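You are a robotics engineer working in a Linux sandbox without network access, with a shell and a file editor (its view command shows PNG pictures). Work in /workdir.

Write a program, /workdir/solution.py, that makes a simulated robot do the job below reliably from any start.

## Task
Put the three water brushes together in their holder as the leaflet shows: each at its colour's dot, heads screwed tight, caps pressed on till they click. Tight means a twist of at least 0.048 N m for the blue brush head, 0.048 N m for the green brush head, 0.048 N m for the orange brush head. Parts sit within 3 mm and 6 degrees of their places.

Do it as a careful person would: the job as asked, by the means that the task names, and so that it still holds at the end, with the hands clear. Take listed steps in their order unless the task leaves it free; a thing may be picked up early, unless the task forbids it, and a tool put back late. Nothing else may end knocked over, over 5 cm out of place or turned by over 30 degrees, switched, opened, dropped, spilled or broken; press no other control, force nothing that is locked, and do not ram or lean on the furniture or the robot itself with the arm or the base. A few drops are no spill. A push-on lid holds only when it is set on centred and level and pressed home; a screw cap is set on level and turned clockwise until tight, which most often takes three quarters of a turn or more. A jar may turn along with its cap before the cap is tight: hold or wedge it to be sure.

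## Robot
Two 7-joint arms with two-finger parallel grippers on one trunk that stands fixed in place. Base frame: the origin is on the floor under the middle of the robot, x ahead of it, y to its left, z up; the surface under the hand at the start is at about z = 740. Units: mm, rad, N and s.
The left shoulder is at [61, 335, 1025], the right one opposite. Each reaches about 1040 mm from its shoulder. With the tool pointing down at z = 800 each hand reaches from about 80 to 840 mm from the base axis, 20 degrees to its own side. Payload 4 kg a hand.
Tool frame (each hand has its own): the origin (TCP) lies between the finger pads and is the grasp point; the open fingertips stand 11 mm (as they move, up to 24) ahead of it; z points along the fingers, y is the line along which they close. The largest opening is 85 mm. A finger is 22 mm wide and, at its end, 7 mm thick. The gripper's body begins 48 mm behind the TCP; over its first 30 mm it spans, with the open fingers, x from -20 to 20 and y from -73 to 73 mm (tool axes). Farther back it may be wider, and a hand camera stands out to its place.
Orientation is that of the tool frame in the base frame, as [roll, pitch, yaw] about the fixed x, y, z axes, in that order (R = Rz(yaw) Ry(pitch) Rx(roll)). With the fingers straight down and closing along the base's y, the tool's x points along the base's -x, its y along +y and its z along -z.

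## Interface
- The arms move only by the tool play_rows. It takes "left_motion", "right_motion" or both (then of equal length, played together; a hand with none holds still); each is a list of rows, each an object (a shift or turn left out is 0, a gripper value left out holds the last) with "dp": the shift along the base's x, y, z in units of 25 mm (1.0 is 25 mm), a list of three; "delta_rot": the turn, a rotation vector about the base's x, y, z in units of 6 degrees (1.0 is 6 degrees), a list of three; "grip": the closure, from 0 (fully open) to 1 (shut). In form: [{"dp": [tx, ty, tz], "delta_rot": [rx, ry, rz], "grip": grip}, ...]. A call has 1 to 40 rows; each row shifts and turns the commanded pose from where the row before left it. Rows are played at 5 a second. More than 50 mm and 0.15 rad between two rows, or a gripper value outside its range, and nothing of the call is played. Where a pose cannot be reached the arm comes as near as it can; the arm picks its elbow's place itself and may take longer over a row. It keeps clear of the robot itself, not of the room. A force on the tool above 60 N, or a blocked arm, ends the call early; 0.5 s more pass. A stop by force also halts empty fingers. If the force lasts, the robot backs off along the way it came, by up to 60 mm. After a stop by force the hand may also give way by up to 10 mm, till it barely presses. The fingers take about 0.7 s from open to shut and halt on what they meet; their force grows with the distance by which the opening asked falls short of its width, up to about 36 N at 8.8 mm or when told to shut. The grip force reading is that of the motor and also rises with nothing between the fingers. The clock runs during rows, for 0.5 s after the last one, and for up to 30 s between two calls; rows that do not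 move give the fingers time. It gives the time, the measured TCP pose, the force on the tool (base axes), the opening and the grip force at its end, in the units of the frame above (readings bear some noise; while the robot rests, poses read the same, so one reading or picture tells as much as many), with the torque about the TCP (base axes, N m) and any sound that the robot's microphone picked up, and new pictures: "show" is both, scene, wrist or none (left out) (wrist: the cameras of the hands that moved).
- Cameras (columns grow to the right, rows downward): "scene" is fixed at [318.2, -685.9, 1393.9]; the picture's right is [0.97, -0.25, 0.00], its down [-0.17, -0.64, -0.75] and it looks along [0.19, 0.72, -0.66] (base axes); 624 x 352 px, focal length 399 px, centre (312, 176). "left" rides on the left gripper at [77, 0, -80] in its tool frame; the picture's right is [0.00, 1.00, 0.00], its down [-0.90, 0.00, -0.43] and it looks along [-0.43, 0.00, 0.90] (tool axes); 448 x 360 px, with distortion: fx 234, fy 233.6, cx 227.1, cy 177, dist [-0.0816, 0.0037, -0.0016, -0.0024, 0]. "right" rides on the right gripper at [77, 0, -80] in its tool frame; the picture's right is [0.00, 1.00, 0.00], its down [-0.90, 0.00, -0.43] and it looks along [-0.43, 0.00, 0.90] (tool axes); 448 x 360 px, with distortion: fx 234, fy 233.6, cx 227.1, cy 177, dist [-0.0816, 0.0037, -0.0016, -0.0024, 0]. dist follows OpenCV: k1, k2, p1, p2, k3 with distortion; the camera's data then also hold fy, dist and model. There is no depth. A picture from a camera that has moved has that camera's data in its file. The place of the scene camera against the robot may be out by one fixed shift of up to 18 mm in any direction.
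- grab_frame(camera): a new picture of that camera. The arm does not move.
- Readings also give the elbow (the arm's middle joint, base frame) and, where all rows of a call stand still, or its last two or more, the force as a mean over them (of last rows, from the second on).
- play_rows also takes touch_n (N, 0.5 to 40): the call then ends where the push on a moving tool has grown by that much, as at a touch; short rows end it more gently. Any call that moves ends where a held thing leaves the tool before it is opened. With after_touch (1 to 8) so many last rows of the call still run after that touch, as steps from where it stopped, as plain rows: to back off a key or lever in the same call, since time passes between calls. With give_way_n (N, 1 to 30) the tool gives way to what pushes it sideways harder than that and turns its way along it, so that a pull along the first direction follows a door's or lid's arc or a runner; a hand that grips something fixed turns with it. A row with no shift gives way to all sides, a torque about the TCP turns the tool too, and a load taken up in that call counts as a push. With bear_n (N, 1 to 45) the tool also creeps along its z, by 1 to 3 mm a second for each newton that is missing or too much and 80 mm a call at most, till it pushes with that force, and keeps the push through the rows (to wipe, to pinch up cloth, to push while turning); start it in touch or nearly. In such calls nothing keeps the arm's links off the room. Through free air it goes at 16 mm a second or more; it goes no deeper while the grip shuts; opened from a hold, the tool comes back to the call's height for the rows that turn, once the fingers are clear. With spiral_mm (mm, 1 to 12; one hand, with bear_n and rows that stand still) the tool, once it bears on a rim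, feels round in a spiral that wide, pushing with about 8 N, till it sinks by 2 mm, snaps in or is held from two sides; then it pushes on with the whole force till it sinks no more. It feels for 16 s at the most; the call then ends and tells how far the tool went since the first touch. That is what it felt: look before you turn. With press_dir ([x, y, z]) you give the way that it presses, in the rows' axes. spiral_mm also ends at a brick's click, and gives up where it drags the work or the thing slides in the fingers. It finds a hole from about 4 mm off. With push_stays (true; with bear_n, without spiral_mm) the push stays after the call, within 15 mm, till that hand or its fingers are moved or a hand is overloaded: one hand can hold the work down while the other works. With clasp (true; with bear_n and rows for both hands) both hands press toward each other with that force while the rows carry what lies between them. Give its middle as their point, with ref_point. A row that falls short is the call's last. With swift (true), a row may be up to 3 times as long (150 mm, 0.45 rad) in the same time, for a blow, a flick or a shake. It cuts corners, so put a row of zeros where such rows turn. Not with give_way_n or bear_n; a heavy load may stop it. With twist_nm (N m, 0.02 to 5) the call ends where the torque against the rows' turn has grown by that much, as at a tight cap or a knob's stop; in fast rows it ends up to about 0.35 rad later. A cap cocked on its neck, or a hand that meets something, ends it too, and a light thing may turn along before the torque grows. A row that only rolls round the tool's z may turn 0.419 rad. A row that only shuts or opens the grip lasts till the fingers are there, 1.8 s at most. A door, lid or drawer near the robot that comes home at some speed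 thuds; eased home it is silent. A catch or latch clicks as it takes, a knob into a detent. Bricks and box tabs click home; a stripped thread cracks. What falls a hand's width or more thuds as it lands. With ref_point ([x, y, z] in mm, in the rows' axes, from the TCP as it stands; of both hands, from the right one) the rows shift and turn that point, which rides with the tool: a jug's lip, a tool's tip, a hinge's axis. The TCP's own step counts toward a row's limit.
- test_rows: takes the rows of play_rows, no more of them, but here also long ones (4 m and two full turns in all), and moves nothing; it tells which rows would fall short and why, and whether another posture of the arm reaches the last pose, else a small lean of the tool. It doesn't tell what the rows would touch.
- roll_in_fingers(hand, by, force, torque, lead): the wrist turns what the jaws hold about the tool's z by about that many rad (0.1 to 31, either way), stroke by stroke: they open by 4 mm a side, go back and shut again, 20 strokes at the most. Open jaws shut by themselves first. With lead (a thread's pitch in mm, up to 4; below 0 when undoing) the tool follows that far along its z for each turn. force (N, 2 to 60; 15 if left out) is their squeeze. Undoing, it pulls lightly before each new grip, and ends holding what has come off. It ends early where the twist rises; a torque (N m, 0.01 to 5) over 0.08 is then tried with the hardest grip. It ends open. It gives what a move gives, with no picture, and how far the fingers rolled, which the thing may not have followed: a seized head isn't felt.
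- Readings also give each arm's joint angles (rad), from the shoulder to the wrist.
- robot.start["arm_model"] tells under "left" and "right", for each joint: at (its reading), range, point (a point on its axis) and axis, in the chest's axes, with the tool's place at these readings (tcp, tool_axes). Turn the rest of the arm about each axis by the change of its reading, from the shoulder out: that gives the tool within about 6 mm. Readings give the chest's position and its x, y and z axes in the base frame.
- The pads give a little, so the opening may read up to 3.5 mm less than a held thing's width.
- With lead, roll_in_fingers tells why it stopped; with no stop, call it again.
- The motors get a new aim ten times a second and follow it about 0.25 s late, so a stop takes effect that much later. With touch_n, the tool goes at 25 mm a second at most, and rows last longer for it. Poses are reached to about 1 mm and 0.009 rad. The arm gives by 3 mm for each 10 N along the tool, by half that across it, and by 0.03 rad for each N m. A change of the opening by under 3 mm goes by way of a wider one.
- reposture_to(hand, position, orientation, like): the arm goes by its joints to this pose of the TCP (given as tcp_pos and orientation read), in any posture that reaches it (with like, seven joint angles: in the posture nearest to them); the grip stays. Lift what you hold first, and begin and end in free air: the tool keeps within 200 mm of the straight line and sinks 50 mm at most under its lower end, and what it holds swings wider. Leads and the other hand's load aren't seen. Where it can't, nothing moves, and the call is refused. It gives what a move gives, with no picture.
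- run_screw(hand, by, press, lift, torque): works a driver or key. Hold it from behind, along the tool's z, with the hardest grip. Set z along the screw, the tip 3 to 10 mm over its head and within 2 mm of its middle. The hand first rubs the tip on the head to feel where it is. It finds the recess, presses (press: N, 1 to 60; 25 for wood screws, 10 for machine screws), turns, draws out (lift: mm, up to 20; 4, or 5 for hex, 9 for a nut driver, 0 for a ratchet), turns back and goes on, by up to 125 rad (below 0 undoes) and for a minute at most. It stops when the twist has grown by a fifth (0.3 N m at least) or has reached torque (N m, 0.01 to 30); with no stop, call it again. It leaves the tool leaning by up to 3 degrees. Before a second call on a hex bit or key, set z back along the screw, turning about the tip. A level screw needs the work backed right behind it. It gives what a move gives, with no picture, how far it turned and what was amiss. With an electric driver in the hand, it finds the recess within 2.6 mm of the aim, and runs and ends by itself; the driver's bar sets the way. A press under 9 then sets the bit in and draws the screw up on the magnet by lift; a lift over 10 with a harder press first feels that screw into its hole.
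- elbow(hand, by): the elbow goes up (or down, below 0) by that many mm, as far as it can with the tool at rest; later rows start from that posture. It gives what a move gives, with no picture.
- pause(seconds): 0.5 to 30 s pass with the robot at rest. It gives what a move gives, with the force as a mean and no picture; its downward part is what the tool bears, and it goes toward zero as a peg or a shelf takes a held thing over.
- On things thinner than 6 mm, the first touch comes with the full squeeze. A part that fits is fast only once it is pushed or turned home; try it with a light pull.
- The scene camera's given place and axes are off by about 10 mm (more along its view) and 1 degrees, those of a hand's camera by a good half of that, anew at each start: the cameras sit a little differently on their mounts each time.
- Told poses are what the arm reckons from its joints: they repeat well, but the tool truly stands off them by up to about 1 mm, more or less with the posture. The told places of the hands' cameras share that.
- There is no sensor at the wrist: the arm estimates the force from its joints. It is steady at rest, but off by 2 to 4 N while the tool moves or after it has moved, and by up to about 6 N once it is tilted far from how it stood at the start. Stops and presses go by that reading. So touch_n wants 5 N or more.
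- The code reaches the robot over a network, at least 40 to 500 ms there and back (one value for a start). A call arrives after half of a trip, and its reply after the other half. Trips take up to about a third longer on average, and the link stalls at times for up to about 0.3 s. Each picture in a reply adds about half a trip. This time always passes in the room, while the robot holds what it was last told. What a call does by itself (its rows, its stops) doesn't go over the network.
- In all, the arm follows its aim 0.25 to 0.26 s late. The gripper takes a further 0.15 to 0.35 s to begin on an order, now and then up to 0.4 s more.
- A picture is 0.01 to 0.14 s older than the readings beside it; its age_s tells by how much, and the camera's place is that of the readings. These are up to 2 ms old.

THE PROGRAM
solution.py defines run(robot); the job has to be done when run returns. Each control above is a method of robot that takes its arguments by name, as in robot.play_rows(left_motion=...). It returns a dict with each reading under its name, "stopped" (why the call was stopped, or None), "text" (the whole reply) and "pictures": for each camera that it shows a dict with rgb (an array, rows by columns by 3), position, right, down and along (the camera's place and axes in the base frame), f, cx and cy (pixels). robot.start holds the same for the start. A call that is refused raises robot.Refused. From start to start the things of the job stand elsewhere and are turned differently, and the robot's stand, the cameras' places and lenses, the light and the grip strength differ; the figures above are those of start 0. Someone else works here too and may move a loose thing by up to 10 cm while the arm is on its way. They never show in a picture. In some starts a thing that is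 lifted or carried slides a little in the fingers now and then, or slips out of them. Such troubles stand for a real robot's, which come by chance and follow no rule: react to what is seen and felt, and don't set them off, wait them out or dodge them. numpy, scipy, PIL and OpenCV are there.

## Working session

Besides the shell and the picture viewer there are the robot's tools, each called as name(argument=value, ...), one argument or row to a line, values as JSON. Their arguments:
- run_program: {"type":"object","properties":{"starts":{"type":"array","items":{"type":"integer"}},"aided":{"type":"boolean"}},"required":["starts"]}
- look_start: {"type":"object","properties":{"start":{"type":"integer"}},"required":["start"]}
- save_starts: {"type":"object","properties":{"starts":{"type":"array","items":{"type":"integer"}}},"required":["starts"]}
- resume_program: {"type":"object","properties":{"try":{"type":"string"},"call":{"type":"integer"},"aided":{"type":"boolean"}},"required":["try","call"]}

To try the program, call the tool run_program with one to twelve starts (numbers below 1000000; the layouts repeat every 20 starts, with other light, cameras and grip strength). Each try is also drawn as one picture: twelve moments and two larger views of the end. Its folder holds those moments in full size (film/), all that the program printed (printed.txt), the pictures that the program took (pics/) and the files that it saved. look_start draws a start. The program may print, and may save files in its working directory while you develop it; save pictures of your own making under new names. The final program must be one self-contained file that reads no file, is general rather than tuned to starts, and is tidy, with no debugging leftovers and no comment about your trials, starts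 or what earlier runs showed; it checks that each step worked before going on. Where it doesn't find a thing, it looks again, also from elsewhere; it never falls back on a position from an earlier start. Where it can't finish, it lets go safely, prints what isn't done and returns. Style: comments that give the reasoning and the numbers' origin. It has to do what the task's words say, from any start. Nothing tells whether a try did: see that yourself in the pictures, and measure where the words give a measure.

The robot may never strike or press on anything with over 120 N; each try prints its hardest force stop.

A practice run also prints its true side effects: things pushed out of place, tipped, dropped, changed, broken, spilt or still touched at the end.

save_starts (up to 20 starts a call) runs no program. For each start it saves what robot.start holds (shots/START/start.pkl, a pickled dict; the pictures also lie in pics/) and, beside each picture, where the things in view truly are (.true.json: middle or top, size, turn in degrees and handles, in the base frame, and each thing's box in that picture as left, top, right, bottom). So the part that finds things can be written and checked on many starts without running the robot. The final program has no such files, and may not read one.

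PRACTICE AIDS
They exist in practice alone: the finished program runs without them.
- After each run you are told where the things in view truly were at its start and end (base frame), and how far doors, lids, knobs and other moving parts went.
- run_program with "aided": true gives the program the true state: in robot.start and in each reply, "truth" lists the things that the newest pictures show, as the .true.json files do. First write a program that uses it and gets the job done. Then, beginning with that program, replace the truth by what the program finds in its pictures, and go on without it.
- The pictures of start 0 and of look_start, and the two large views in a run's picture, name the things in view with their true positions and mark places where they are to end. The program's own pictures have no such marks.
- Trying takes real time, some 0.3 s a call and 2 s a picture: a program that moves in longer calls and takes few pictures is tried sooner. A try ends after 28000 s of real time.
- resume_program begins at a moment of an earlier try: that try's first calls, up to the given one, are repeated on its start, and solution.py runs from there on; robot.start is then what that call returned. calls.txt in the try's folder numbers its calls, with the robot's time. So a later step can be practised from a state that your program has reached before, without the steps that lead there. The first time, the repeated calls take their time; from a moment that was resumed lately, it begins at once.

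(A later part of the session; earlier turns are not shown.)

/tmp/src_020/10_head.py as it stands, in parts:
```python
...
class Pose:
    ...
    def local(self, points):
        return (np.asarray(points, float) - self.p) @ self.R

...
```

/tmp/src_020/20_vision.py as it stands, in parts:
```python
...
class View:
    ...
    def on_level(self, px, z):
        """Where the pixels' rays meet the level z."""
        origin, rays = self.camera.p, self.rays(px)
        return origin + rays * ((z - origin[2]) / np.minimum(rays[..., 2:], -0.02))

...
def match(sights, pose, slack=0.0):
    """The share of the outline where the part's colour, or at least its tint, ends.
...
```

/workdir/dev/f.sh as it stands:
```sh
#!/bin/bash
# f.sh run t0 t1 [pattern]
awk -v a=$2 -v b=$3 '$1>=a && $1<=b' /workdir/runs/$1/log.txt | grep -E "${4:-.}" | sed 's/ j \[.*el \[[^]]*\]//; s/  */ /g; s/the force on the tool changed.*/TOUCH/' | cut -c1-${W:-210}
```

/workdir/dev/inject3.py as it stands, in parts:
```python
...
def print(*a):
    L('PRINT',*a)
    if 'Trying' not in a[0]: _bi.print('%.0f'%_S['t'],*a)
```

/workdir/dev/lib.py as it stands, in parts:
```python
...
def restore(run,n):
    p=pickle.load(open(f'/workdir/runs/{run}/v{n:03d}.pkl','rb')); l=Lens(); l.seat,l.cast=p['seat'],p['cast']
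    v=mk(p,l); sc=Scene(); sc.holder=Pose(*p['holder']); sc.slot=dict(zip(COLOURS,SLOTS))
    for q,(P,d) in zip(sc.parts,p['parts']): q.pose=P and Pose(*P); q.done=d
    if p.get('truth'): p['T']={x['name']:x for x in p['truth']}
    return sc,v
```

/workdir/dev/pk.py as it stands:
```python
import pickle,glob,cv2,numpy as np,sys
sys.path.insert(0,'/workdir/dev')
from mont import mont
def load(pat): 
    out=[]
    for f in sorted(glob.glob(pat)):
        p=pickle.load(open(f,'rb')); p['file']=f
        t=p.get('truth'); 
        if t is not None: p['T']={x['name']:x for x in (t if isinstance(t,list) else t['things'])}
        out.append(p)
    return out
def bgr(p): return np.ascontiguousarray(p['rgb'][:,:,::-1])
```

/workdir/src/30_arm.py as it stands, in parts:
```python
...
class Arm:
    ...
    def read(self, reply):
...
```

run_program(
  starts=[60,61,63,64,65,66,68,69],
  aided=true,
)

```text
start 60: the program ran to its end; ended at 627 s after 607 calls; force stops 0; side effects: none; picture: runs/021_start60/film.png
truly, at the start (base frame, mm): blue brush barrel middle [514.0, 210.0, 764.0], turned -90.0 degrees; green brush barrel middle [514.0, 280.0, 764.0], turned -90.0 degrees; orange brush barrel middle [514.0, 140.0, 764.0], turned -90.0 degrees; blue brush head middle [425.0, -373.0, 784.0], turned 124.0 degrees; blue brush cap middle [480.0, -232.0, 779.0], turned -74.0 degrees; green brush head middle [465.0, -200.0, 784.0], turned -90.0 degrees; green brush cap middle [536.0, -347.0, 779.0], turned 142.0 degrees; orange brush head middle [441.0, -305.0, 784.0], turned 77.0 degrees; orange brush cap middle [642.0, -192.0, 779.0], turned 71.0 degrees; brush holder middle [535.0, -30.0, 775.0], turned -90.0 degrees; drawing board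 middle [510.0, -30.0, 757.0], turned -90.0 degrees; water brush leaflet middle [813.0, -35.0, 873.0], turned -90.0 degrees; yellow painting shirt middle [789.0, 331.0, 778.0], its own corners (two of the hem, then the upper outer ends) [[812.0, 361.0, 745.0], [802.0, 303.0, 745.0], [821.0, 237.0, 745.0], [746.0, 382.0, 745.0]], the middle of its top edge [785.0, 296.0, 804.0], 17% lying open; washing basket middle [795.0, 320.0, 770.0], turned -90.0 degrees
truly, at the end (base frame, mm): orange brush barrel middle [491.0, -52.0, 764.0], turned 170.0 degrees; blue brush head middle [425.0, -373.0, 784.0], turned 124.0 degrees; blue brush cap middle [480.0, -232.0, 779.0], turned -74.0 degrees; green brush head middle [466.0, -200.0, 784.0], turned -90.0 degrees; green brush cap middle [536.0, -347.0, 779.0], turned 142.0 degrees; orange brush head middle [441.0, -305.0, 784.0], turned 77.0 degrees; orange brush cap middle [642.0, -192.0, 779.0], turned 71.0 degrees; brush holder middle [535.0, -30.0, 775.0], turned -90.0 degrees; drawing board middle [510.0, -30.0, 757.0], turned -90.0 degrees; water brush leaflet middle [813.0, -35.0, 873.0], turned -90.0 degrees; washing basket middle [795.0, -380.0, 770.0], turned -90.0 degrees; blue painting shirt middle [801.0, -391.0, 778.0], its own corners (two of the hem, then the upper outer ends) [[778.0, -420.0, 745.0], [788.0, -362.0, 745.0], [769.0, -296.0, 745.0], [844.0, -441.0, 745.0]], the middle of its top edge [805.0, -356.0, 804.0], 18% lying open
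597 Stopped: no place was found to put the green head down.
627 Stopped: the left arm did not get where it was sent.
627 Not done: orange barrel, orange head, green head, blue head, orange cap, green cap, blue cap.

start 61: the program ran to its end; ended at 2086 s after 1392 calls; force stops 0; side effects: none; picture: runs/021_start61/film.png
truly, at the start (base frame, mm): blue brush barrel middle [464.0, 160.0, 764.0], turned -90.0 degrees; green brush barrel middle [464.0, 230.0, 764.0], turned -90.0 degrees; orange brush barrel middle [464.0, 90.0, 764.0], turned -90.0 degrees; blue brush head middle [370.0, -367.0, 784.0], turned -143.0 degrees; blue brush cap middle [463.0, -329.0, 779.0], turned 23.0 degrees; green brush head middle [343.0, -194.0, 784.0], turned -151.0 degrees; green brush cap middle [400.0, -398.0, 779.0], turned 79.0 degrees; orange brush head middle [351.0, -298.0, 784.0], turned 131.0 degrees; orange brush cap middle [510.0, -280.0, 779.0], turned 14.0 degrees; brush holder middle [485.0, -80.0, 775.0], turned -90.0 degrees; drawing board middle [460.0, -80.0, 757.0], turned -90.0 degrees; water brush leaflet middle [755.0, -80.0, 873.0], turned -90.0 degrees
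truly, at the end (base frame, mm): blue brush barrel middle [484.0, -21.0, 815.0], turned -91.0 degrees; green brush barrel middle [485.0, -80.0, 815.0], turned -90.0 degrees; orange brush barrel middle [484.0, -141.0, 815.0], turned -90.0 degrees; blue brush head middle [484.0, -21.0, 882.0], turned -154.0 degrees; blue brush cap middle [652.0, 85.0, 747.0], turned -17.0 degrees; green brush head middle [485.0, -80.0, 882.0], turned 143.0 degrees; green brush cap middle [485.0, -80.0, 895.0], turned 139.0 degrees; orange brush head middle [484.0, -141.0, 882.0], turned 140.0 degrees; orange brush cap middle [484.0, -141.0, 895.0], turned 34.0 degrees; brush holder middle [485.0, -80.0, 775.0], turned -90.0 degrees; drawing board middle [460.0, -80.0, 757.0], turned -90.0 degrees; water brush leaflet middle [762.0, -81.0, 873.0], turned -90.0 degrees
2086 Not done: blue cap.

start 63: the program ran to its end; ended at 1826 s after 877 calls; force stops 0; side effects: none; picture: runs/021_start63/film.png
truly, at the start (base frame, mm): blue brush barrel middle [465.0, 260.0, 764.0], turned -90.0 degrees; green brush barrel middle [465.0, 330.0, 764.0], turned -90.0 degrees; orange brush barrel middle [465.0, 190.0, 764.0], turned -90.0 degrees; blue brush head middle [384.0, -352.0, 784.0], turned 115.0 degrees; blue brush cap middle [553.0, -206.0, 779.0], turned -77.0 degrees; green brush head middle [366.0, -161.0, 784.0], turned -17.0 degrees; green brush cap middle [537.0, -335.0, 779.0], turned -121.0 degrees; orange brush head middle [443.0, -272.0, 784.0], turned 95.0 degrees; orange brush cap middle [566.0, -125.0, 779.0], turned -136.0 degrees; brush holder middle [485.0, 20.0, 775.0], turned -90.0 degrees; drawing board middle [460.0, 20.0, 757.0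], turned -90.0 degrees; blue painting shirt middle [750.0, -341.0, 778.0], its own corners (two of the hem, then the upper outer ends) [[728.0, -371.0, 745.0], [738.0, -313.0, 745.0], [718.0, -246.0, 745.0], [794.0, -391.0, 745.0]], the middle of its top edge [755.0, -306.0, 804.0], 18% lying open; water brush leaflet middle [771.0, 23.0, 873.0], turned -90.0 degrees; washing basket middle [745.0, -330.0, 770.0], turned -90.0 degrees; yellow painting shirt middle [740.0, 381.0, 778.0], its own corners (two of the hem, then the upper outer ends) [[762.0, 411.0, 745.0], [752.0, 353.0, 745.0], [772.0, 286.0, 745.0], [696.0, 431.0, 745.0]], the middle of its top edge [735.0, 346.0, 804.0], 17% lying open; washing basket middle [745.0, 370.0, 770.0], turned -90.0 degrees
truly, at the end (base frame, mm): blue brush barrel middle [485.0, 79.0, 815.0], turned -90.0 degrees; green brush barrel middle [485.0, 19.0, 815.0], turned -91.0 degrees; orange brush barrel middle [485.0, -40.0, 815.0], turned -90.0 degrees; blue brush head middle [485.0, 79.0, 882.0], turned 110.0 degrees; blue brush cap middle [485.0, 79.0, 895.0], turned -72.0 degrees; green brush head middle [485.0, 19.0, 882.0], turned -10.0 degrees; green brush cap middle [664.0, -62.0, 747.0], turned 7.0 degrees; orange brush head middle [485.0, -40.0, 882.0], turned 100.0 degrees; orange brush cap middle [485.0, -40.0, 895.0], turned 138.0 degrees; brush holder middle [485.0, 19.0, 775.0], turned -90.0 degrees; drawing board middle [460.0, 20.0, 757.0], turned -90.0 degrees; water brush leaflet middle [772.0, 23.0, 873.0], turned -90.0 degrees
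1826 Not done: green cap.

start 64: the program ran to its end; ended at 1556 s after 899 calls; force stops 0; side effects: none; picture: runs/021_start64/film.png
truly, at the start (base frame, mm): blue brush barrel middle [414.0, 310.0, 764.0], turned -90.0 degrees; green brush barrel middle [414.0, 380.0, 764.0], turned -90.0 degrees; orange brush barrel middle [414.0, 240.0, 764.0], turned -90.0 degrees; blue brush head middle [278.0, -263.0, 784.0], turned -61.0 degrees; blue brush cap middle [428.0, -160.0, 779.0], turned -109.0 degrees; green brush head middle [370.0, -123.0, 784.0], turned -134.0 degrees; green brush cap middle [475.0, -299.0, 779.0], turned -177.0 degrees; orange brush head middle [318.0, -243.0, 784.0], turned -138.0 degrees; orange brush cap middle [487.0, -72.0, 779.0], turned -56.0 degrees; blue painting shirt middle [701.0, -291.0, 778.0], its own corners (two of the hem, then the upper outer ends) [[678.0, -321.0, 745.0], [688.0, -262.0, 745.0], [668.0, -196.0, 745.0], [744.0, -341.0, 745.0]], the middle of its top edge [705.0, -256.0, 804.0], 18% lying open; washing basket middle [695.0, -280.0, 770.0], turned -90.0 degrees; brush holder middle [435.0, 70.0, 775.0], turned -90.0 degrees; drawing board middle [410.0, 70.0, 757.0], turned -90.0 degrees; water brush leaflet middle [707.0, 64.0, 873.0], turned -90.0 degrees
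truly, at the end (base frame, mm): blue brush barrel middle [436.0, 131.0, 815.0], turned 89.0 degrees; green brush barrel middle [435.0, 71.0, 815.0], turned -91.0 degrees; orange brush barrel middle [435.0, 10.0, 815.0], turned -91.0 degrees; blue brush head middle [436.0, 131.0, 882.0], turned -171.0 degrees; blue brush cap middle [436.0, 131.0, 895.0], turned 77.0 degrees; green brush head middle [435.0, 71.0, 882.0], turned -130.0 degrees; green brush cap middle [435.0, 71.0, 895.0], turned 144.0 degrees; orange brush head middle [435.0, 10.0, 882.0], turned -149.0 degrees; orange brush cap middle [435.0, 10.0, 895.0], turned -23.0 degrees; brush holder middle [435.0, 71.0, 775.0], turned -90.0 degrees; drawing board middle [410.0, 70.0, 757.0], turned -90.0 degrees; water brush leaflet middle [719.0, 65.0, 873.0], turned -90.0 degrees; yellow painting shirt middle [689.0, 431.0, 778.0], its own corners (two of the hem, then the upper outer ends) [[712.0, 461.0, 745.0], [702.0, 403.0, 745.0], [721.0, 337.0, 745.0], [646.0, 482.0, 745.0]], the middle of its top edge [685.0, 396.0, 804.0], 17% lying open; washing basket middle [695.0, 420.0, 770.0], turned -90.0 degrees
1556 All three brushes are put together.

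start 65: the program ran to its end; ended at 1214 s after 739 calls; force stops 0; side effects: none; picture: runs/021_start65/film.png
truly, at the start (base frame, mm): blue brush barrel middle [414.0, 210.0, 764.0], turned -90.0 degrees; green brush barrel middle [414.0, 280.0, 764.0], turned -90.0 degrees; orange brush barrel middle [414.0, 140.0, 764.0], turned -90.0 degrees; blue brush head middle [362.0, -386.0, 784.0], turned 97.0 degrees; blue brush cap middle [490.0, -299.0, 779.0], turned 127.0 degrees; green brush head middle [381.0, -165.0, 784.0], turned 152.0 degrees; green brush cap middle [398.0, -418.0, 761.0], turned 48.0 degrees; orange brush head middle [326.0, -288.0, 784.0], turned -102.0 degrees; orange brush cap middle [511.0, -210.0, 779.0], turned 104.0 degrees; brush holder middle [435.0, -30.0, 775.0], turned -90.0 degrees; water brush leaflet middle [728.0, -31.0, 873.0], turned -92.0 degrees; drawing board middle [410.0, -30.0, 757.0], turned -90.0 degrees; yellow painting shirt middle [689.0, 331.0, 778.0], its own corners (two of the hem, then the upper outer ends) [[712.0, 361.0, 745.0], [702.0, 303.0, 745.0], [721.0, 237.0, 745.0], [646.0, 382.0, 745.0]], the middle of its top edge [685.0, 296.0, 804.0], 17% lying open; washing basket middle [695.0, 320.0, 770.0], turned -90.0 degrees; blue painting shirt middle [701.0, -391.0, 778.0], its own corners (two of the hem, then the upper outer ends) [[678.0, -421.0, 745.0], [688.0, -362.0, 745.0], [669.0, -296.0, 745.0], [744.0, -441.0, 745.0]], the middle of its top edge [705.0, -356.0, 804.0], 18% lying open; washing basket middle [695.0, -380.0, 770.0], turned -90.0 degrees
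truly, at the end (base frame, mm): blue brush barrel middle [436.0, 30.0, 815.0], turned -89.0 degrees; green brush barrel middle [435.0, -29.0, 815.0], turned -91.0 degrees; orange brush barrel middle [435.0, -89.0, 815.0], turned -90.0 degrees; blue brush head middle [436.0, 30.0, 882.0], turned -87.0 degrees; blue brush cap middle [436.0, 30.0, 895.0], turned -50.0 degrees; green brush head middle [435.0, -29.0, 882.0], turned -160.0 degrees; green brush cap middle [435.0, -29.0, 895.0], turned -137.0 degrees; orange brush head middle [435.0, -89.0, 882.0], turned 94.0 degrees; orange brush cap middle [435.0, -89.0, 895.0], turned -112.0 degrees; brush holder middle [435.0, -30.0, 775.0], turned -90.0 degrees; drawing board middle [410.0, -30.0, 757.0], turned -90.0 degrees; water brush leaflet middle [728.0, -31.0, 873.0], turned -92.0 degrees; blue painting shirt middle [701.0, -391.0, 778.0], its own corners (two of the hem, then the upper outer ends) [[678.0, -421.0, 745.0], [688.0, -362.0, 745.0], [669.0, -296.0, 745.0], [744.0, -441.0, 745.0]], the middle of its top edge [705.0, -356.0, 804.0], 18% lying open; washing basket middle [695.0, -380.0, 770.0], turned -90.0 degrees
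1214 All three brushes are put together.

start 66: the program ran to its end; ended at 1638 s after 1077 calls; force stops 0; side effects: none; picture: runs/021_start66/film.png
truly, at the start (base frame, mm): blue brush barrel middle [464.0, 210.0, 764.0], turned -90.0 degrees; green brush barrel middle [464.0, 280.0, 764.0], turned -90.0 degrees; orange brush barrel middle [464.0, 140.0, 764.0], turned -90.0 degrees; blue brush head middle [371.0, -326.0, 784.0], turned 177.0 degrees; blue brush cap middle [515.0, -270.0, 779.0], turned -90.0 degrees; green brush head middle [367.0, -178.0, 784.0], turned -89.0 degrees; green brush cap middle [489.0, -437.0, 761.0], turned 141.0 degrees; orange brush head middle [470.0, -276.0, 784.0], turned 41.0 degrees; orange brush cap middle [559.0, -199.0, 779.0], turned -45.0 degrees; brush holder middle [485.0, -30.0, 775.0], turned -90.0 degrees; drawing board middle [460.0, -30.0, 757.0], turned -90.0 degrees; water brush leaflet middle [748.0, -27.0, 873.0], turned -90.0 degrees; blue painting shirt middle [751.0, -391.0, 778.0], its own corners (two of the hem, then the upper outer ends) [[728.0, -421.0, 745.0], [738.0, -362.0, 745.0], [719.0, -296.0, 745.0], [794.0, -441.0, 745.0]], the middle of its top edge [755.0, -356.0, 804.0], 18% lying open; washing basket middle [745.0, -380.0, 770.0], turned -90.0 degrees
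truly, at the end (base frame, mm): blue brush barrel middle [485.0, 31.0, 815.0], turned -91.0 degrees; green brush barrel middle [485.0, -29.0, 815.0], turned -90.0 degrees; orange brush barrel middle [485.0, -89.0, 815.0], turned -90.0 degrees; blue brush head middle [485.0, 31.0, 882.0], turned -176.0 degrees; blue brush cap middle [485.0, 31.0, 895.0], turned -152.0 degrees; green brush head middle [485.0, -29.0, 882.0], turned 5.0 degrees; green brush cap middle [485.0, -29.0, 895.0], turned -145.0 degrees; orange brush head middle [485.0, -89.0, 882.0], turned 62.0 degrees; orange brush cap middle [485.0, -89.0, 895.0], turned 67.0 degrees; brush holder middle [485.0, -29.0, 775.0], turned -90.0 degrees; drawing board middle [460.0, -30.0, 757.0], turned -90.0 degrees; water brush leaflet middle [752.0, -28.0, 873.0], turned -90.0 degrees
1638 All three brushes are put together.

start 68: the program ran to its end; ended at 1237 s after 637 calls; force stops 0; side effects: none; picture: runs/021_start68/film.png
truly, at the start (base frame, mm): blue brush barrel middle [464.0, 160.0, 764.0], turned -90.0 degrees; green brush barrel middle [464.0, 230.0, 764.0], turned -90.0 degrees; orange brush barrel middle [464.0, 90.0, 764.0], turned -90.0 degrees; blue brush head middle [354.0, -375.0, 784.0], turned -142.0 degrees; blue brush cap middle [483.0, -344.0, 779.0], turned 21.0 degrees; green brush head middle [427.0, -144.0, 784.0], turned -154.0 degrees; green brush cap middle [560.0, -380.0, 779.0], turned -105.0 degrees; orange brush head middle [379.0, -273.0, 784.0], turned -9.0 degrees; orange brush cap middle [487.0, -229.0, 779.0], turned -179.0 degrees; blue painting shirt middle [751.0, -441.0, 778.0], its own corners (two of the hem, then the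 upper outer ends) [[728.0, -471.0, 745.0], [738.0, -412.0, 745.0], [719.0, -346.0, 745.0], [794.0, -491.0, 745.0]], the middle of its top edge [755.0, -406.0, 804.0], 18% lying open; washing basket middle [745.0, -430.0, 770.0], turned -90.0 degrees; brush holder middle [485.0, -80.0, 775.0], turned -90.0 degrees; drawing board middle [460.0, -80.0, 757.0], turned -90.0 degrees; water brush leaflet middle [755.0, -80.0, 873.0], turned -90.0 degrees
truly, at the end (base frame, mm): blue brush barrel middle [486.0, -19.0, 815.0], turned -90.0 degrees; green brush barrel middle [486.0, -80.0, 815.0], turned -90.0 degrees; orange brush barrel middle [486.0, -139.0, 815.0], turned -90.0 degrees; blue brush head middle [486.0, -19.0, 882.0], turned -91.0 degrees; blue brush cap middle [486.0, -19.0, 895.0], turned -156.0 degrees; green brush head middle [486.0, -80.0, 882.0], turned 148.0 degrees; green brush cap middle [486.0, -80.0, 895.0], turned 11.0 degrees; orange brush head middle [486.0, -139.0, 882.0], turned -13.0 degrees; orange brush cap middle [486.0, -139.0, 895.0], turned -77.0 degrees; brush holder middle [486.0, -80.0, 775.0], turned -90.0 degrees; drawing board middle [460.0, -80.0, 757.0], turned -90.0 degrees; water brush leaflet middle [755.0, -80.0, 873.0], turned -90.0 degrees
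1236 All three brushes are put together.

start 69: the program ran to its end; ended at 1313 s after 718 calls; force stops 0; side effects: none; picture: runs/021_start69/film.png
truly, at the start (base frame, mm): blue brush barrel middle [464.0, 310.0, 764.0], turned -90.0 degrees; green brush barrel middle [464.0, 380.0, 764.0], turned -90.0 degrees; orange brush barrel middle [464.0, 240.0, 764.0], turned -90.0 degrees; blue brush head middle [329.0, -216.0, 784.0], turned 7.0 degrees; blue brush cap middle [515.0, -170.0, 779.0], turned -90.0 degrees; green brush head middle [361.0, -6.0, 784.0], turned 109.0 degrees; green brush cap middle [434.0, -263.0, 779.0], turned -66.0 degrees; orange brush head middle [318.0, -120.0, 784.0], turned 105.0 degrees; orange brush cap middle [452.0, -102.0, 779.0], turned 162.0 degrees; brush holder middle [485.0, 70.0, 775.0], turned -90.0 degrees; drawing board middle [460.0, 70.0, 757.0], turned -90.0 degrees; water brush leaflet middle [755.0, 70.0, 873.0], turned -90.0 degrees; yellow painting shirt middle [739.0, 431.0, 778.0], its own corners (two of the hem, then the upper outer ends) [[762.0, 461.0, 745.0], [752.0, 403.0, 745.0], [771.0, 337.0, 745.0], [696.0, 482.0, 745.0]], the middle of its top edge [735.0, 396.0, 804.0], 17% lying open; washing basket middle [745.0, 420.0, 770.0], turned -90.0 degrees
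truly, at the end (base frame, mm): blue brush barrel middle [484.0, 129.0, 815.0], turned -90.0 degrees; green brush barrel middle [484.0, 69.0, 815.0], turned -90.0 degrees; orange brush barrel middle [485.0, 9.0, 815.0], turned -91.0 degrees; blue brush head middle [484.0, 129.0, 882.0], turned -1.0 degrees; blue brush cap middle [484.0, 129.0, 895.0], turned 144.0 degrees; green brush head middle [648.0, -87.0, 747.0], turned -174.0 degrees; green brush cap middle [434.0, -263.0, 779.0], turned -66.0 degrees; orange brush head middle [485.0, 9.0, 882.0], turned 151.0 degrees; orange brush cap middle [485.0, 9.0, 895.0], turned 73.0 degrees; brush holder middle [485.0, 70.0, 775.0], turned -90.0 degrees; drawing board middle [460.0, 70.0, 757.0], turned -90.0 degrees; water brush leaflet middle [765.0, 75.0, 873.0], turned -89.0 degrees
1312 Not done: green head, green cap.
```

```bash
cd /workdir; for n in 60 61 63 64 66 69; do echo "== $n"; grep -E "PRINT|INJECT" runs/021_start$n/log.txt | sed 's/  */ /g; s/PRINT Trying again: //' | grep -v " slipped\.$" | cut -c1-90 | uniq -f1 -c | sed 's/  */ /g'; done; cat > dev/t30.py <<'E'
import pickle,glob,re,sys
for run in sys.argv[1:]:
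    T={int(m.group(2)):m.group(1) for l in open(f'runs/{run}/log.txt') if (m:=re.match(r'\s*([\d.]+)\s+LOOK (\d+)',l))}
    last=None;o=[];lt=0
    for f in sorted(glob.glob(f'runs/{run}/v*.pkl')):
        for x in pickle.load(open(f,'rb')).get('truth') or []:
            if 'leaflet' in x['name']:
                if last is None or abs(x['centre'][0]-last)>1: o.append(f"{lt}-{T[int(f[-7:-4])]}s:{x['centre'][0]:.0f}"); last=x['centre'][0]
                lt=T[int(f[-7:-4])]
    print(run,*o)
E
python3 dev/t30.py 021_start61 021_start64 021_start66 021_start69
```

```text
== 60
 1 122.5 INJECT drop orange barrel -45 -19
 9 144.1 no grip on the orange barrel was found.
 1 377.2 INJECT drop green barrel 56 -27
 1 415.8 the green barrel lies on another side than it seemed to.
 1 597.3 no way to the seat of the green head was found.
 19 597.3 no place was found to put the green head down.
 1 597.3 PRINT Stopped: no place was found to put the green head down.
 1 627.3 PRINT Stopped: the left arm did not get where it was sent.
 1 627.3 PRINT Not done: orange barrel, orange head, green head, blue head, orange cap, gree
== 61
 1 262.9 INJECT drop orange head -51 -7
 1 501.6 the green head slipped out of the fingers.
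 2 576.8 no place was found to put the green head down.
 1 978.2 INJECT drop orange cap 165 2
 1 1089.5 the way to the orange cap has changed.
 1 1273.3 INJECT drop green cap 161 -117
 1 1414.6 INJECT drop blue cap 169 163
 19 1461.0 no grip on the blue cap was found.
 1 2086.0 PRINT Not done: blue cap.
== 63
 1 745.1 INJECT drop orange cap -53 -34
 1 886.8 INJECT drop green cap 168 -126
 8 916.0 no grip on the green cap was found.
 1 1262.0 INJECT drop blue cap 164 12
 10 1502.2 no grip on the green cap was found.
 1 1825.7 PRINT Not done: green cap.
== 64
 1 171.6 INJECT drop green barrel -55 51
 1 596.0 INJECT drop blue head -46 -24
 1 844.0 INJECT drop orange cap 162 -106
 1 1044.6 INJECT drop green cap 166 48
 1 1097.6 the fingers did not close on the green cap.
 1 1295.1 INJECT drop blue cap -58 44
 1 1313.8 the blue cap is not where it was.
 1 1556.3 PRINT All three brushes are put together.
== 66
 1 219.6 INJECT drop orange head 159 -109
 1 273.2 the way to the orange head has changed.
 1 303.8 the orange head slipped out of the fingers.
 1 304.6 the left arm was stopped on its way.
 1 344.4 no place was found to put the orange head down.
 1 823.7 INJECT drop orange cap -49 65
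 1 971.5 INJECT drop green cap 160 134
 2 1115.2 the green cap slipped out of the fingers.
 1 1494.4 the blue cap slipped out of the fingers.
 1 1637.8 PRINT All three brushes are put together.
== 69
 1 428.8 INJECT drop green head 158 -110
 9 472.5 no grip on the green head was found.
 1 793.0 INJECT drop orange cap 171 -50
 1 1017.1 INJECT drop blue cap 161 -36
 10 1141.3 no grip on the green head was found.
 1 1312.5 PRINT Not done: green head, green cap.
021_start61 0-7.8s:755 970.5-985.0s:760 1019.5-1054.5s:762
021_start64 0-8.6s:707 892.5-922.1s:709 1075.8-1087.2s:714 1087.2-1102.9s:718
021_start66 0-7.3s:748 252.2-273.2s:750 947.6-990.1s:752
021_start69 0-7.7s:755 778.3-801.3s:761 832.6-872.3s:765
```

```bash
cd /workdir; W=190 dev/f.sh 021_start60 560 598 'approach|NOREACH|park|unwind' | head -6;  awk '$1>=590 && $1<=628' runs/021_start60/log.txt | grep '\. l' | sed -n '1p;$p' | sed 's/  */ /g' | cut -c1-260; echo; W=150 dev/f.sh 021_start66 240 345 'approach|PRINT|left the tool|stopped in' | grep -v TOUCH; echo;  W=150 dev/f.sh 021_start66 1000 1500 'approach|PRINT|left the tool'; echo; W=150 dev/f.sh 021_start61 470 580 'approach|PRINT|left the tool'
```

```text
 572.7 NOREACH [[515.2 29.3 916. -0.1 -60.2],[ 466.7 -198.7 916. 285. 0. ],[ 466.7 -198.7 851. 285. 0. ],[ 466.7 -198.7 786. 285. 0. ],[ 466.7 -198.7 941. 285. 0. ],[535.7 -29.8 941. 177.1 -
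 572.7 NOREACH [[515.2 29.3 916. -0.1 -60.2],[ 466.7 -198.7 916. 285. 0. ],[ 466.7 -198.7 851. 285. 0. ],[ 466.7 -198.7 786. 285. 0. ],[ 466.7 -198.7 941. 285. 0. ],[ 535.7 -29.8 941. -182.9
 572.7 approach Plan(1.36 left [ 466.7 -198.7 786. 285. 0. ] 30.0 mount [535.7 -29.8 884. 177.1 -0. ]) green head 
 572.7 NOREACH [[515.2 29.3 916. -0.1 -60.2],[ 466.7 -198.7 916. 285. 0. ],[ 466.7 -198.7 851. 285. 0. ],[ 466.7 -198.7 786. 285. 0. ]]
 580.7 . l [ 468.3 -192.1 915.9 -72.4 -1.8] w 30.0 F [0.9, 0.4, 0.5] left hand out of reach, approached as far as the arm can: row 4 (row 4: joint 7 at its end (1 is at the shoulder); short 
 597.3 NOREACH [[ 465.7 -199.4 941. -75.1 -0.1],[535.9 -29.8 941. 177.1 -0.1],[535.9 -29.8 923.4 177.1 -0.1],[535.9 -29.8 884.4 177.1 -0.1]]
 592.2 . l [ 465.5 -200.5 790.2 -75.2 0.3] w 30.0 F [1.2, 0.4, 1.0] j [34, 88, -101, 46, 96, 99, 175] el [414, 103, 1044]
 627.3 . l [ 466.8 -197.8 856.7 -74.2 -0.1] w 29.7 F [1.8, -0.3, -0.2] j [35, 83, -104, 43, 96, 105, 175] el [408, 100, 1081] left hand out of reach, approached as far as the arm can: row 1 (row 1: joint 7 at its end (1 is at the shoulder); short by 9.0 mm and

 271.0 approach Plan(1.18 right [ 468.1 -217.9 783.7 120. 50. ] 30.0 stand [ 465.7 -233.5 785.2 300. -40. ]) orange head 
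 273.2 PRINT Trying again: the way to the orange head has changed.
 284.7 approach Plan(1.56 left [ 459.3 -214.2 785.3 113.4 40. ] 30.0 stand [ 354.8 -229.7 780.9 0. -50. ]) orange head 
 303.8 PRINT Trying again: the orange head slipped out of the fingers.
 304.6 . l [ 451. -215.7 867. 102.4 31.2] w 0.0 F [2.1, 2.1, -1.4] stopped in row 1 (left hand): the held thing left the tool; the commanded pose is n
 304.6 PRINT Trying again: the left arm was stopped on its way.
 322.7 approach Plan(1.65 right [ 457.6 -217.3 785.3 107.6 40. ] 30.0 stand [ 465. -326.8 780.9 120. -50. ]) orange head 
 344.4 PRINT Trying again: no place was found to put the orange head down.

1055.7 approach Plan(1.08 left [555. 171.9 782.9 -90.5 50. ] 30.0 stand [555.2 228. 794.4 270. -40. ]) green cap 
1096.1 approach Plan(0.62 left [555.2 209.1 789. 255. 0. ] 30.0 mount [485.1 -30.8 905. 247.5 0. ]) green cap 
1115.2 PRINT Trying again: the green cap slipped out of the fingers.
1139.8 approach Plan(1.86 left [602. 43.4 785.4 180.8 20. ] 30.0 lay [553.7 111.6 785.4 120. 20. ]) green cap 
1203.3 approach Plan(1.49 right [561.9 98.5 784.5 -60.5 40. ] 30.0 stand [497.4 119.4 790. 330. -50. ]) green cap 
1233.3 . r [ 394.1 90.5 863.8 -360. -49.9] w 0.0 F [0.5, -3.1, -3.4] stopped in row 9 (right hand): the held thing left the tool; the commanded pose i
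1233.3 PRINT Trying again: the green cap slipped out of the fingers.
1257.9 approach Plan(2.72 left [482.9 89.7 783.8 80.4 45. ] 0.0 shove [448.4 95.5 783.8 80.4 45. ]) green cap 
1322.8 approach Plan(1.93 left [422.2 70.9 783. 6.4 0. ] 30.0 lay [395.1 69.2 783. 120. -0. ]) green cap 
1381.7 approach Plan(1.50 right [387.1 80.8 782.9 120.6 50. ] 30.0 stand [398.8 39.8 794.4 30. -40. ]) green cap 
1429.3 approach Plan(0.68 right [413.9 50.4 789.9 15. 0. ] 30.0 mount [484.2 -29.4 905.9 -11.2 0. ]) green cap 
1475.1 approach Plan(0.61 right [ 514.2 -269.4 789.9 345. 0. ] 30.0 mount [484. 30.6 905.9 -7.8 -0. ]) blue cap 
1494.4 . r [ 525.2 -199.3 941.8 -590.2 13.3] w 0.0 F [1.3, -0.4, -1.4] stopped in row 9 (right hand): the held thing left the tool; the commanded pose
1494.4 PRINT Trying again: the blue cap slipped out of the fingers.

 476.8 approach Plan(0.61 left [ 342.7 -192.1 786.3 105. 0. ] 30.0 mount [485. -77.9 884.3 110. -0. ]) green head 
 501.6 . l [ 523.4 -212.5 865.4 35.3 -21.6] w 0.0 F [1.3, 0.4, -0.5] heard: thud stopped in row 7 (left hand): the held thing left the tool; the comma
 501.6 PRINT Trying again: the green head slipped out of the fingers.
 516.3 approach Plan(1.76 right [ 458.5 -219.2 786.2 229.7 20. ] 30.0 lay [ 396.1 -199.8 786.2 300. 20. ]) green head 
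 559.9 approach Plan(1.35 left [ 391.7 -192.1 785.3 120. 40. ] 30.0 stand [ 376.3 -219.9 780.8 0. -50. ]) green head 
 576.8 PRINT Trying again: no place was found to put the green head down.
```

```bash
cd /workdir; cat > dev/t31.py <<'E'
exec(open('/workdir/dev/lib.py').read())
sc,v=restore('019_start82',116)
print(sc.holder.local(v.on_level(np.array([[67.,208],[352,170]]),740.4)))
cv2.imwrite('pics/a.png',cv2.resize(cv2.imread('start0/pics/000_scene.png'),None,fx=1.6,fy=1.6))
E
python3 dev/t31.py
```

```text
[[ 180.91 -218.24  -51.8 ]
 [ 188.46  215.83  -51.8 ]]
```

View /workdir/pics/a.png

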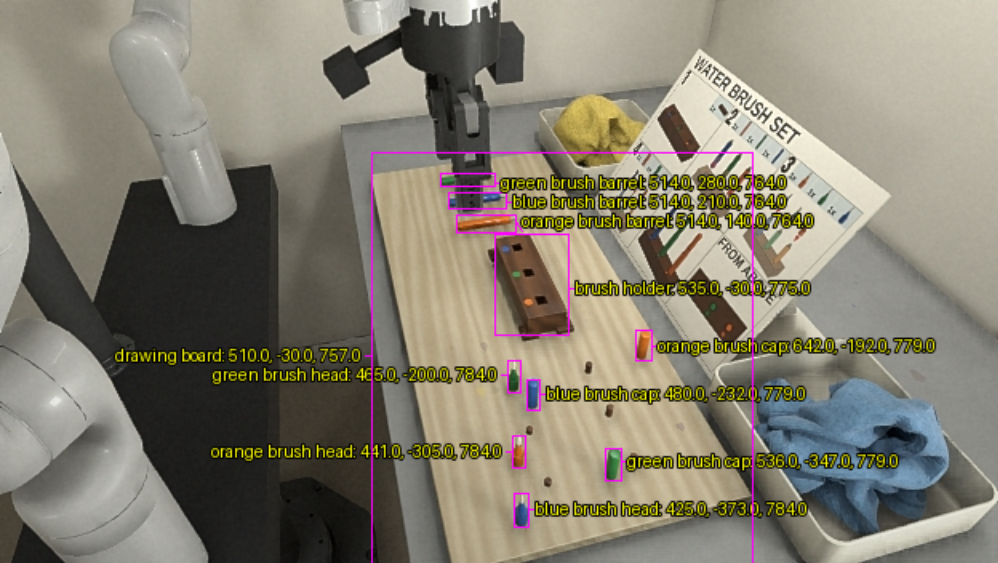

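```bash
cd /workdir; ls; ls dev src; wc -l src/*; cat dev/build.sh; cat dev/ed.py
```

```text
dev
pics
runs
shots
solution.py
src
start0
dev:
base.py
build.sh
cal.pkl
e1.py
e2.py
e3.py
e4.py
e5.py
e6.py
ed.py
ends.pkl
f.sh
hook.py
inject.py
inject2.py
inject3.py
lib.py
mont.py
pk.py
seg0.py
stat.py
t1.py
t10.py
t11.py
t12.py
t13.py
t14.py
t15.py
t16.py
t17.py
t18.py
t19.py
t2.py
t20.py
t21.py
t22.py
t23.py
t24.py
t25.py
t26.py
t27.py
t28.py
t29.py
t3.py
t30.py
t31.py
t4.py
t5.py
t6.py
t7.py
t8.py
t9.py

src:
10_head.py
20_vision.py
25_scene.py
30_arm.py
40_plan.py
50_job.py
  188 src/10_head.py
  460 src/20_vision.py
  281 src/25_scene.py
  298 src/30_arm.py
  221 src/40_plan.py
  469 src/50_job.py
 1917 total
#!/bin/bash
cd /workdir
cat src/10_head.py > solution.py; printf '\n\n' >> solution.py; cat src/[2-9]*.py >> solution.py
[ "$1" = final ] || cat dev/hook.py >> solution.py
python3 -c "import ast;ast.parse(open('/workdir/solution.py').read())" && wc -l solution.py
def sub(p,old,new):
    p='/workdir/src/'+p; s=open(p).read(); assert s.count(old)==1,(p,s.count(old),old[:70]); open(p,'w').write(s.replace(old,new))
def between(p,a,b,new):
    p='/workdir/src/'+p; s=open(p).read(); assert s.count(a)==1,(p,a,s.count(a)); i=s.index(a); j=len(s) if b is None else s.index(b,i); open(p,'w').write(s[:i]+new+s[j:])
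H,V,S,A,P,J='10_head.py','20_vision.py','25_scene.py','30_arm.py','40_plan.py','50_job.py'
```

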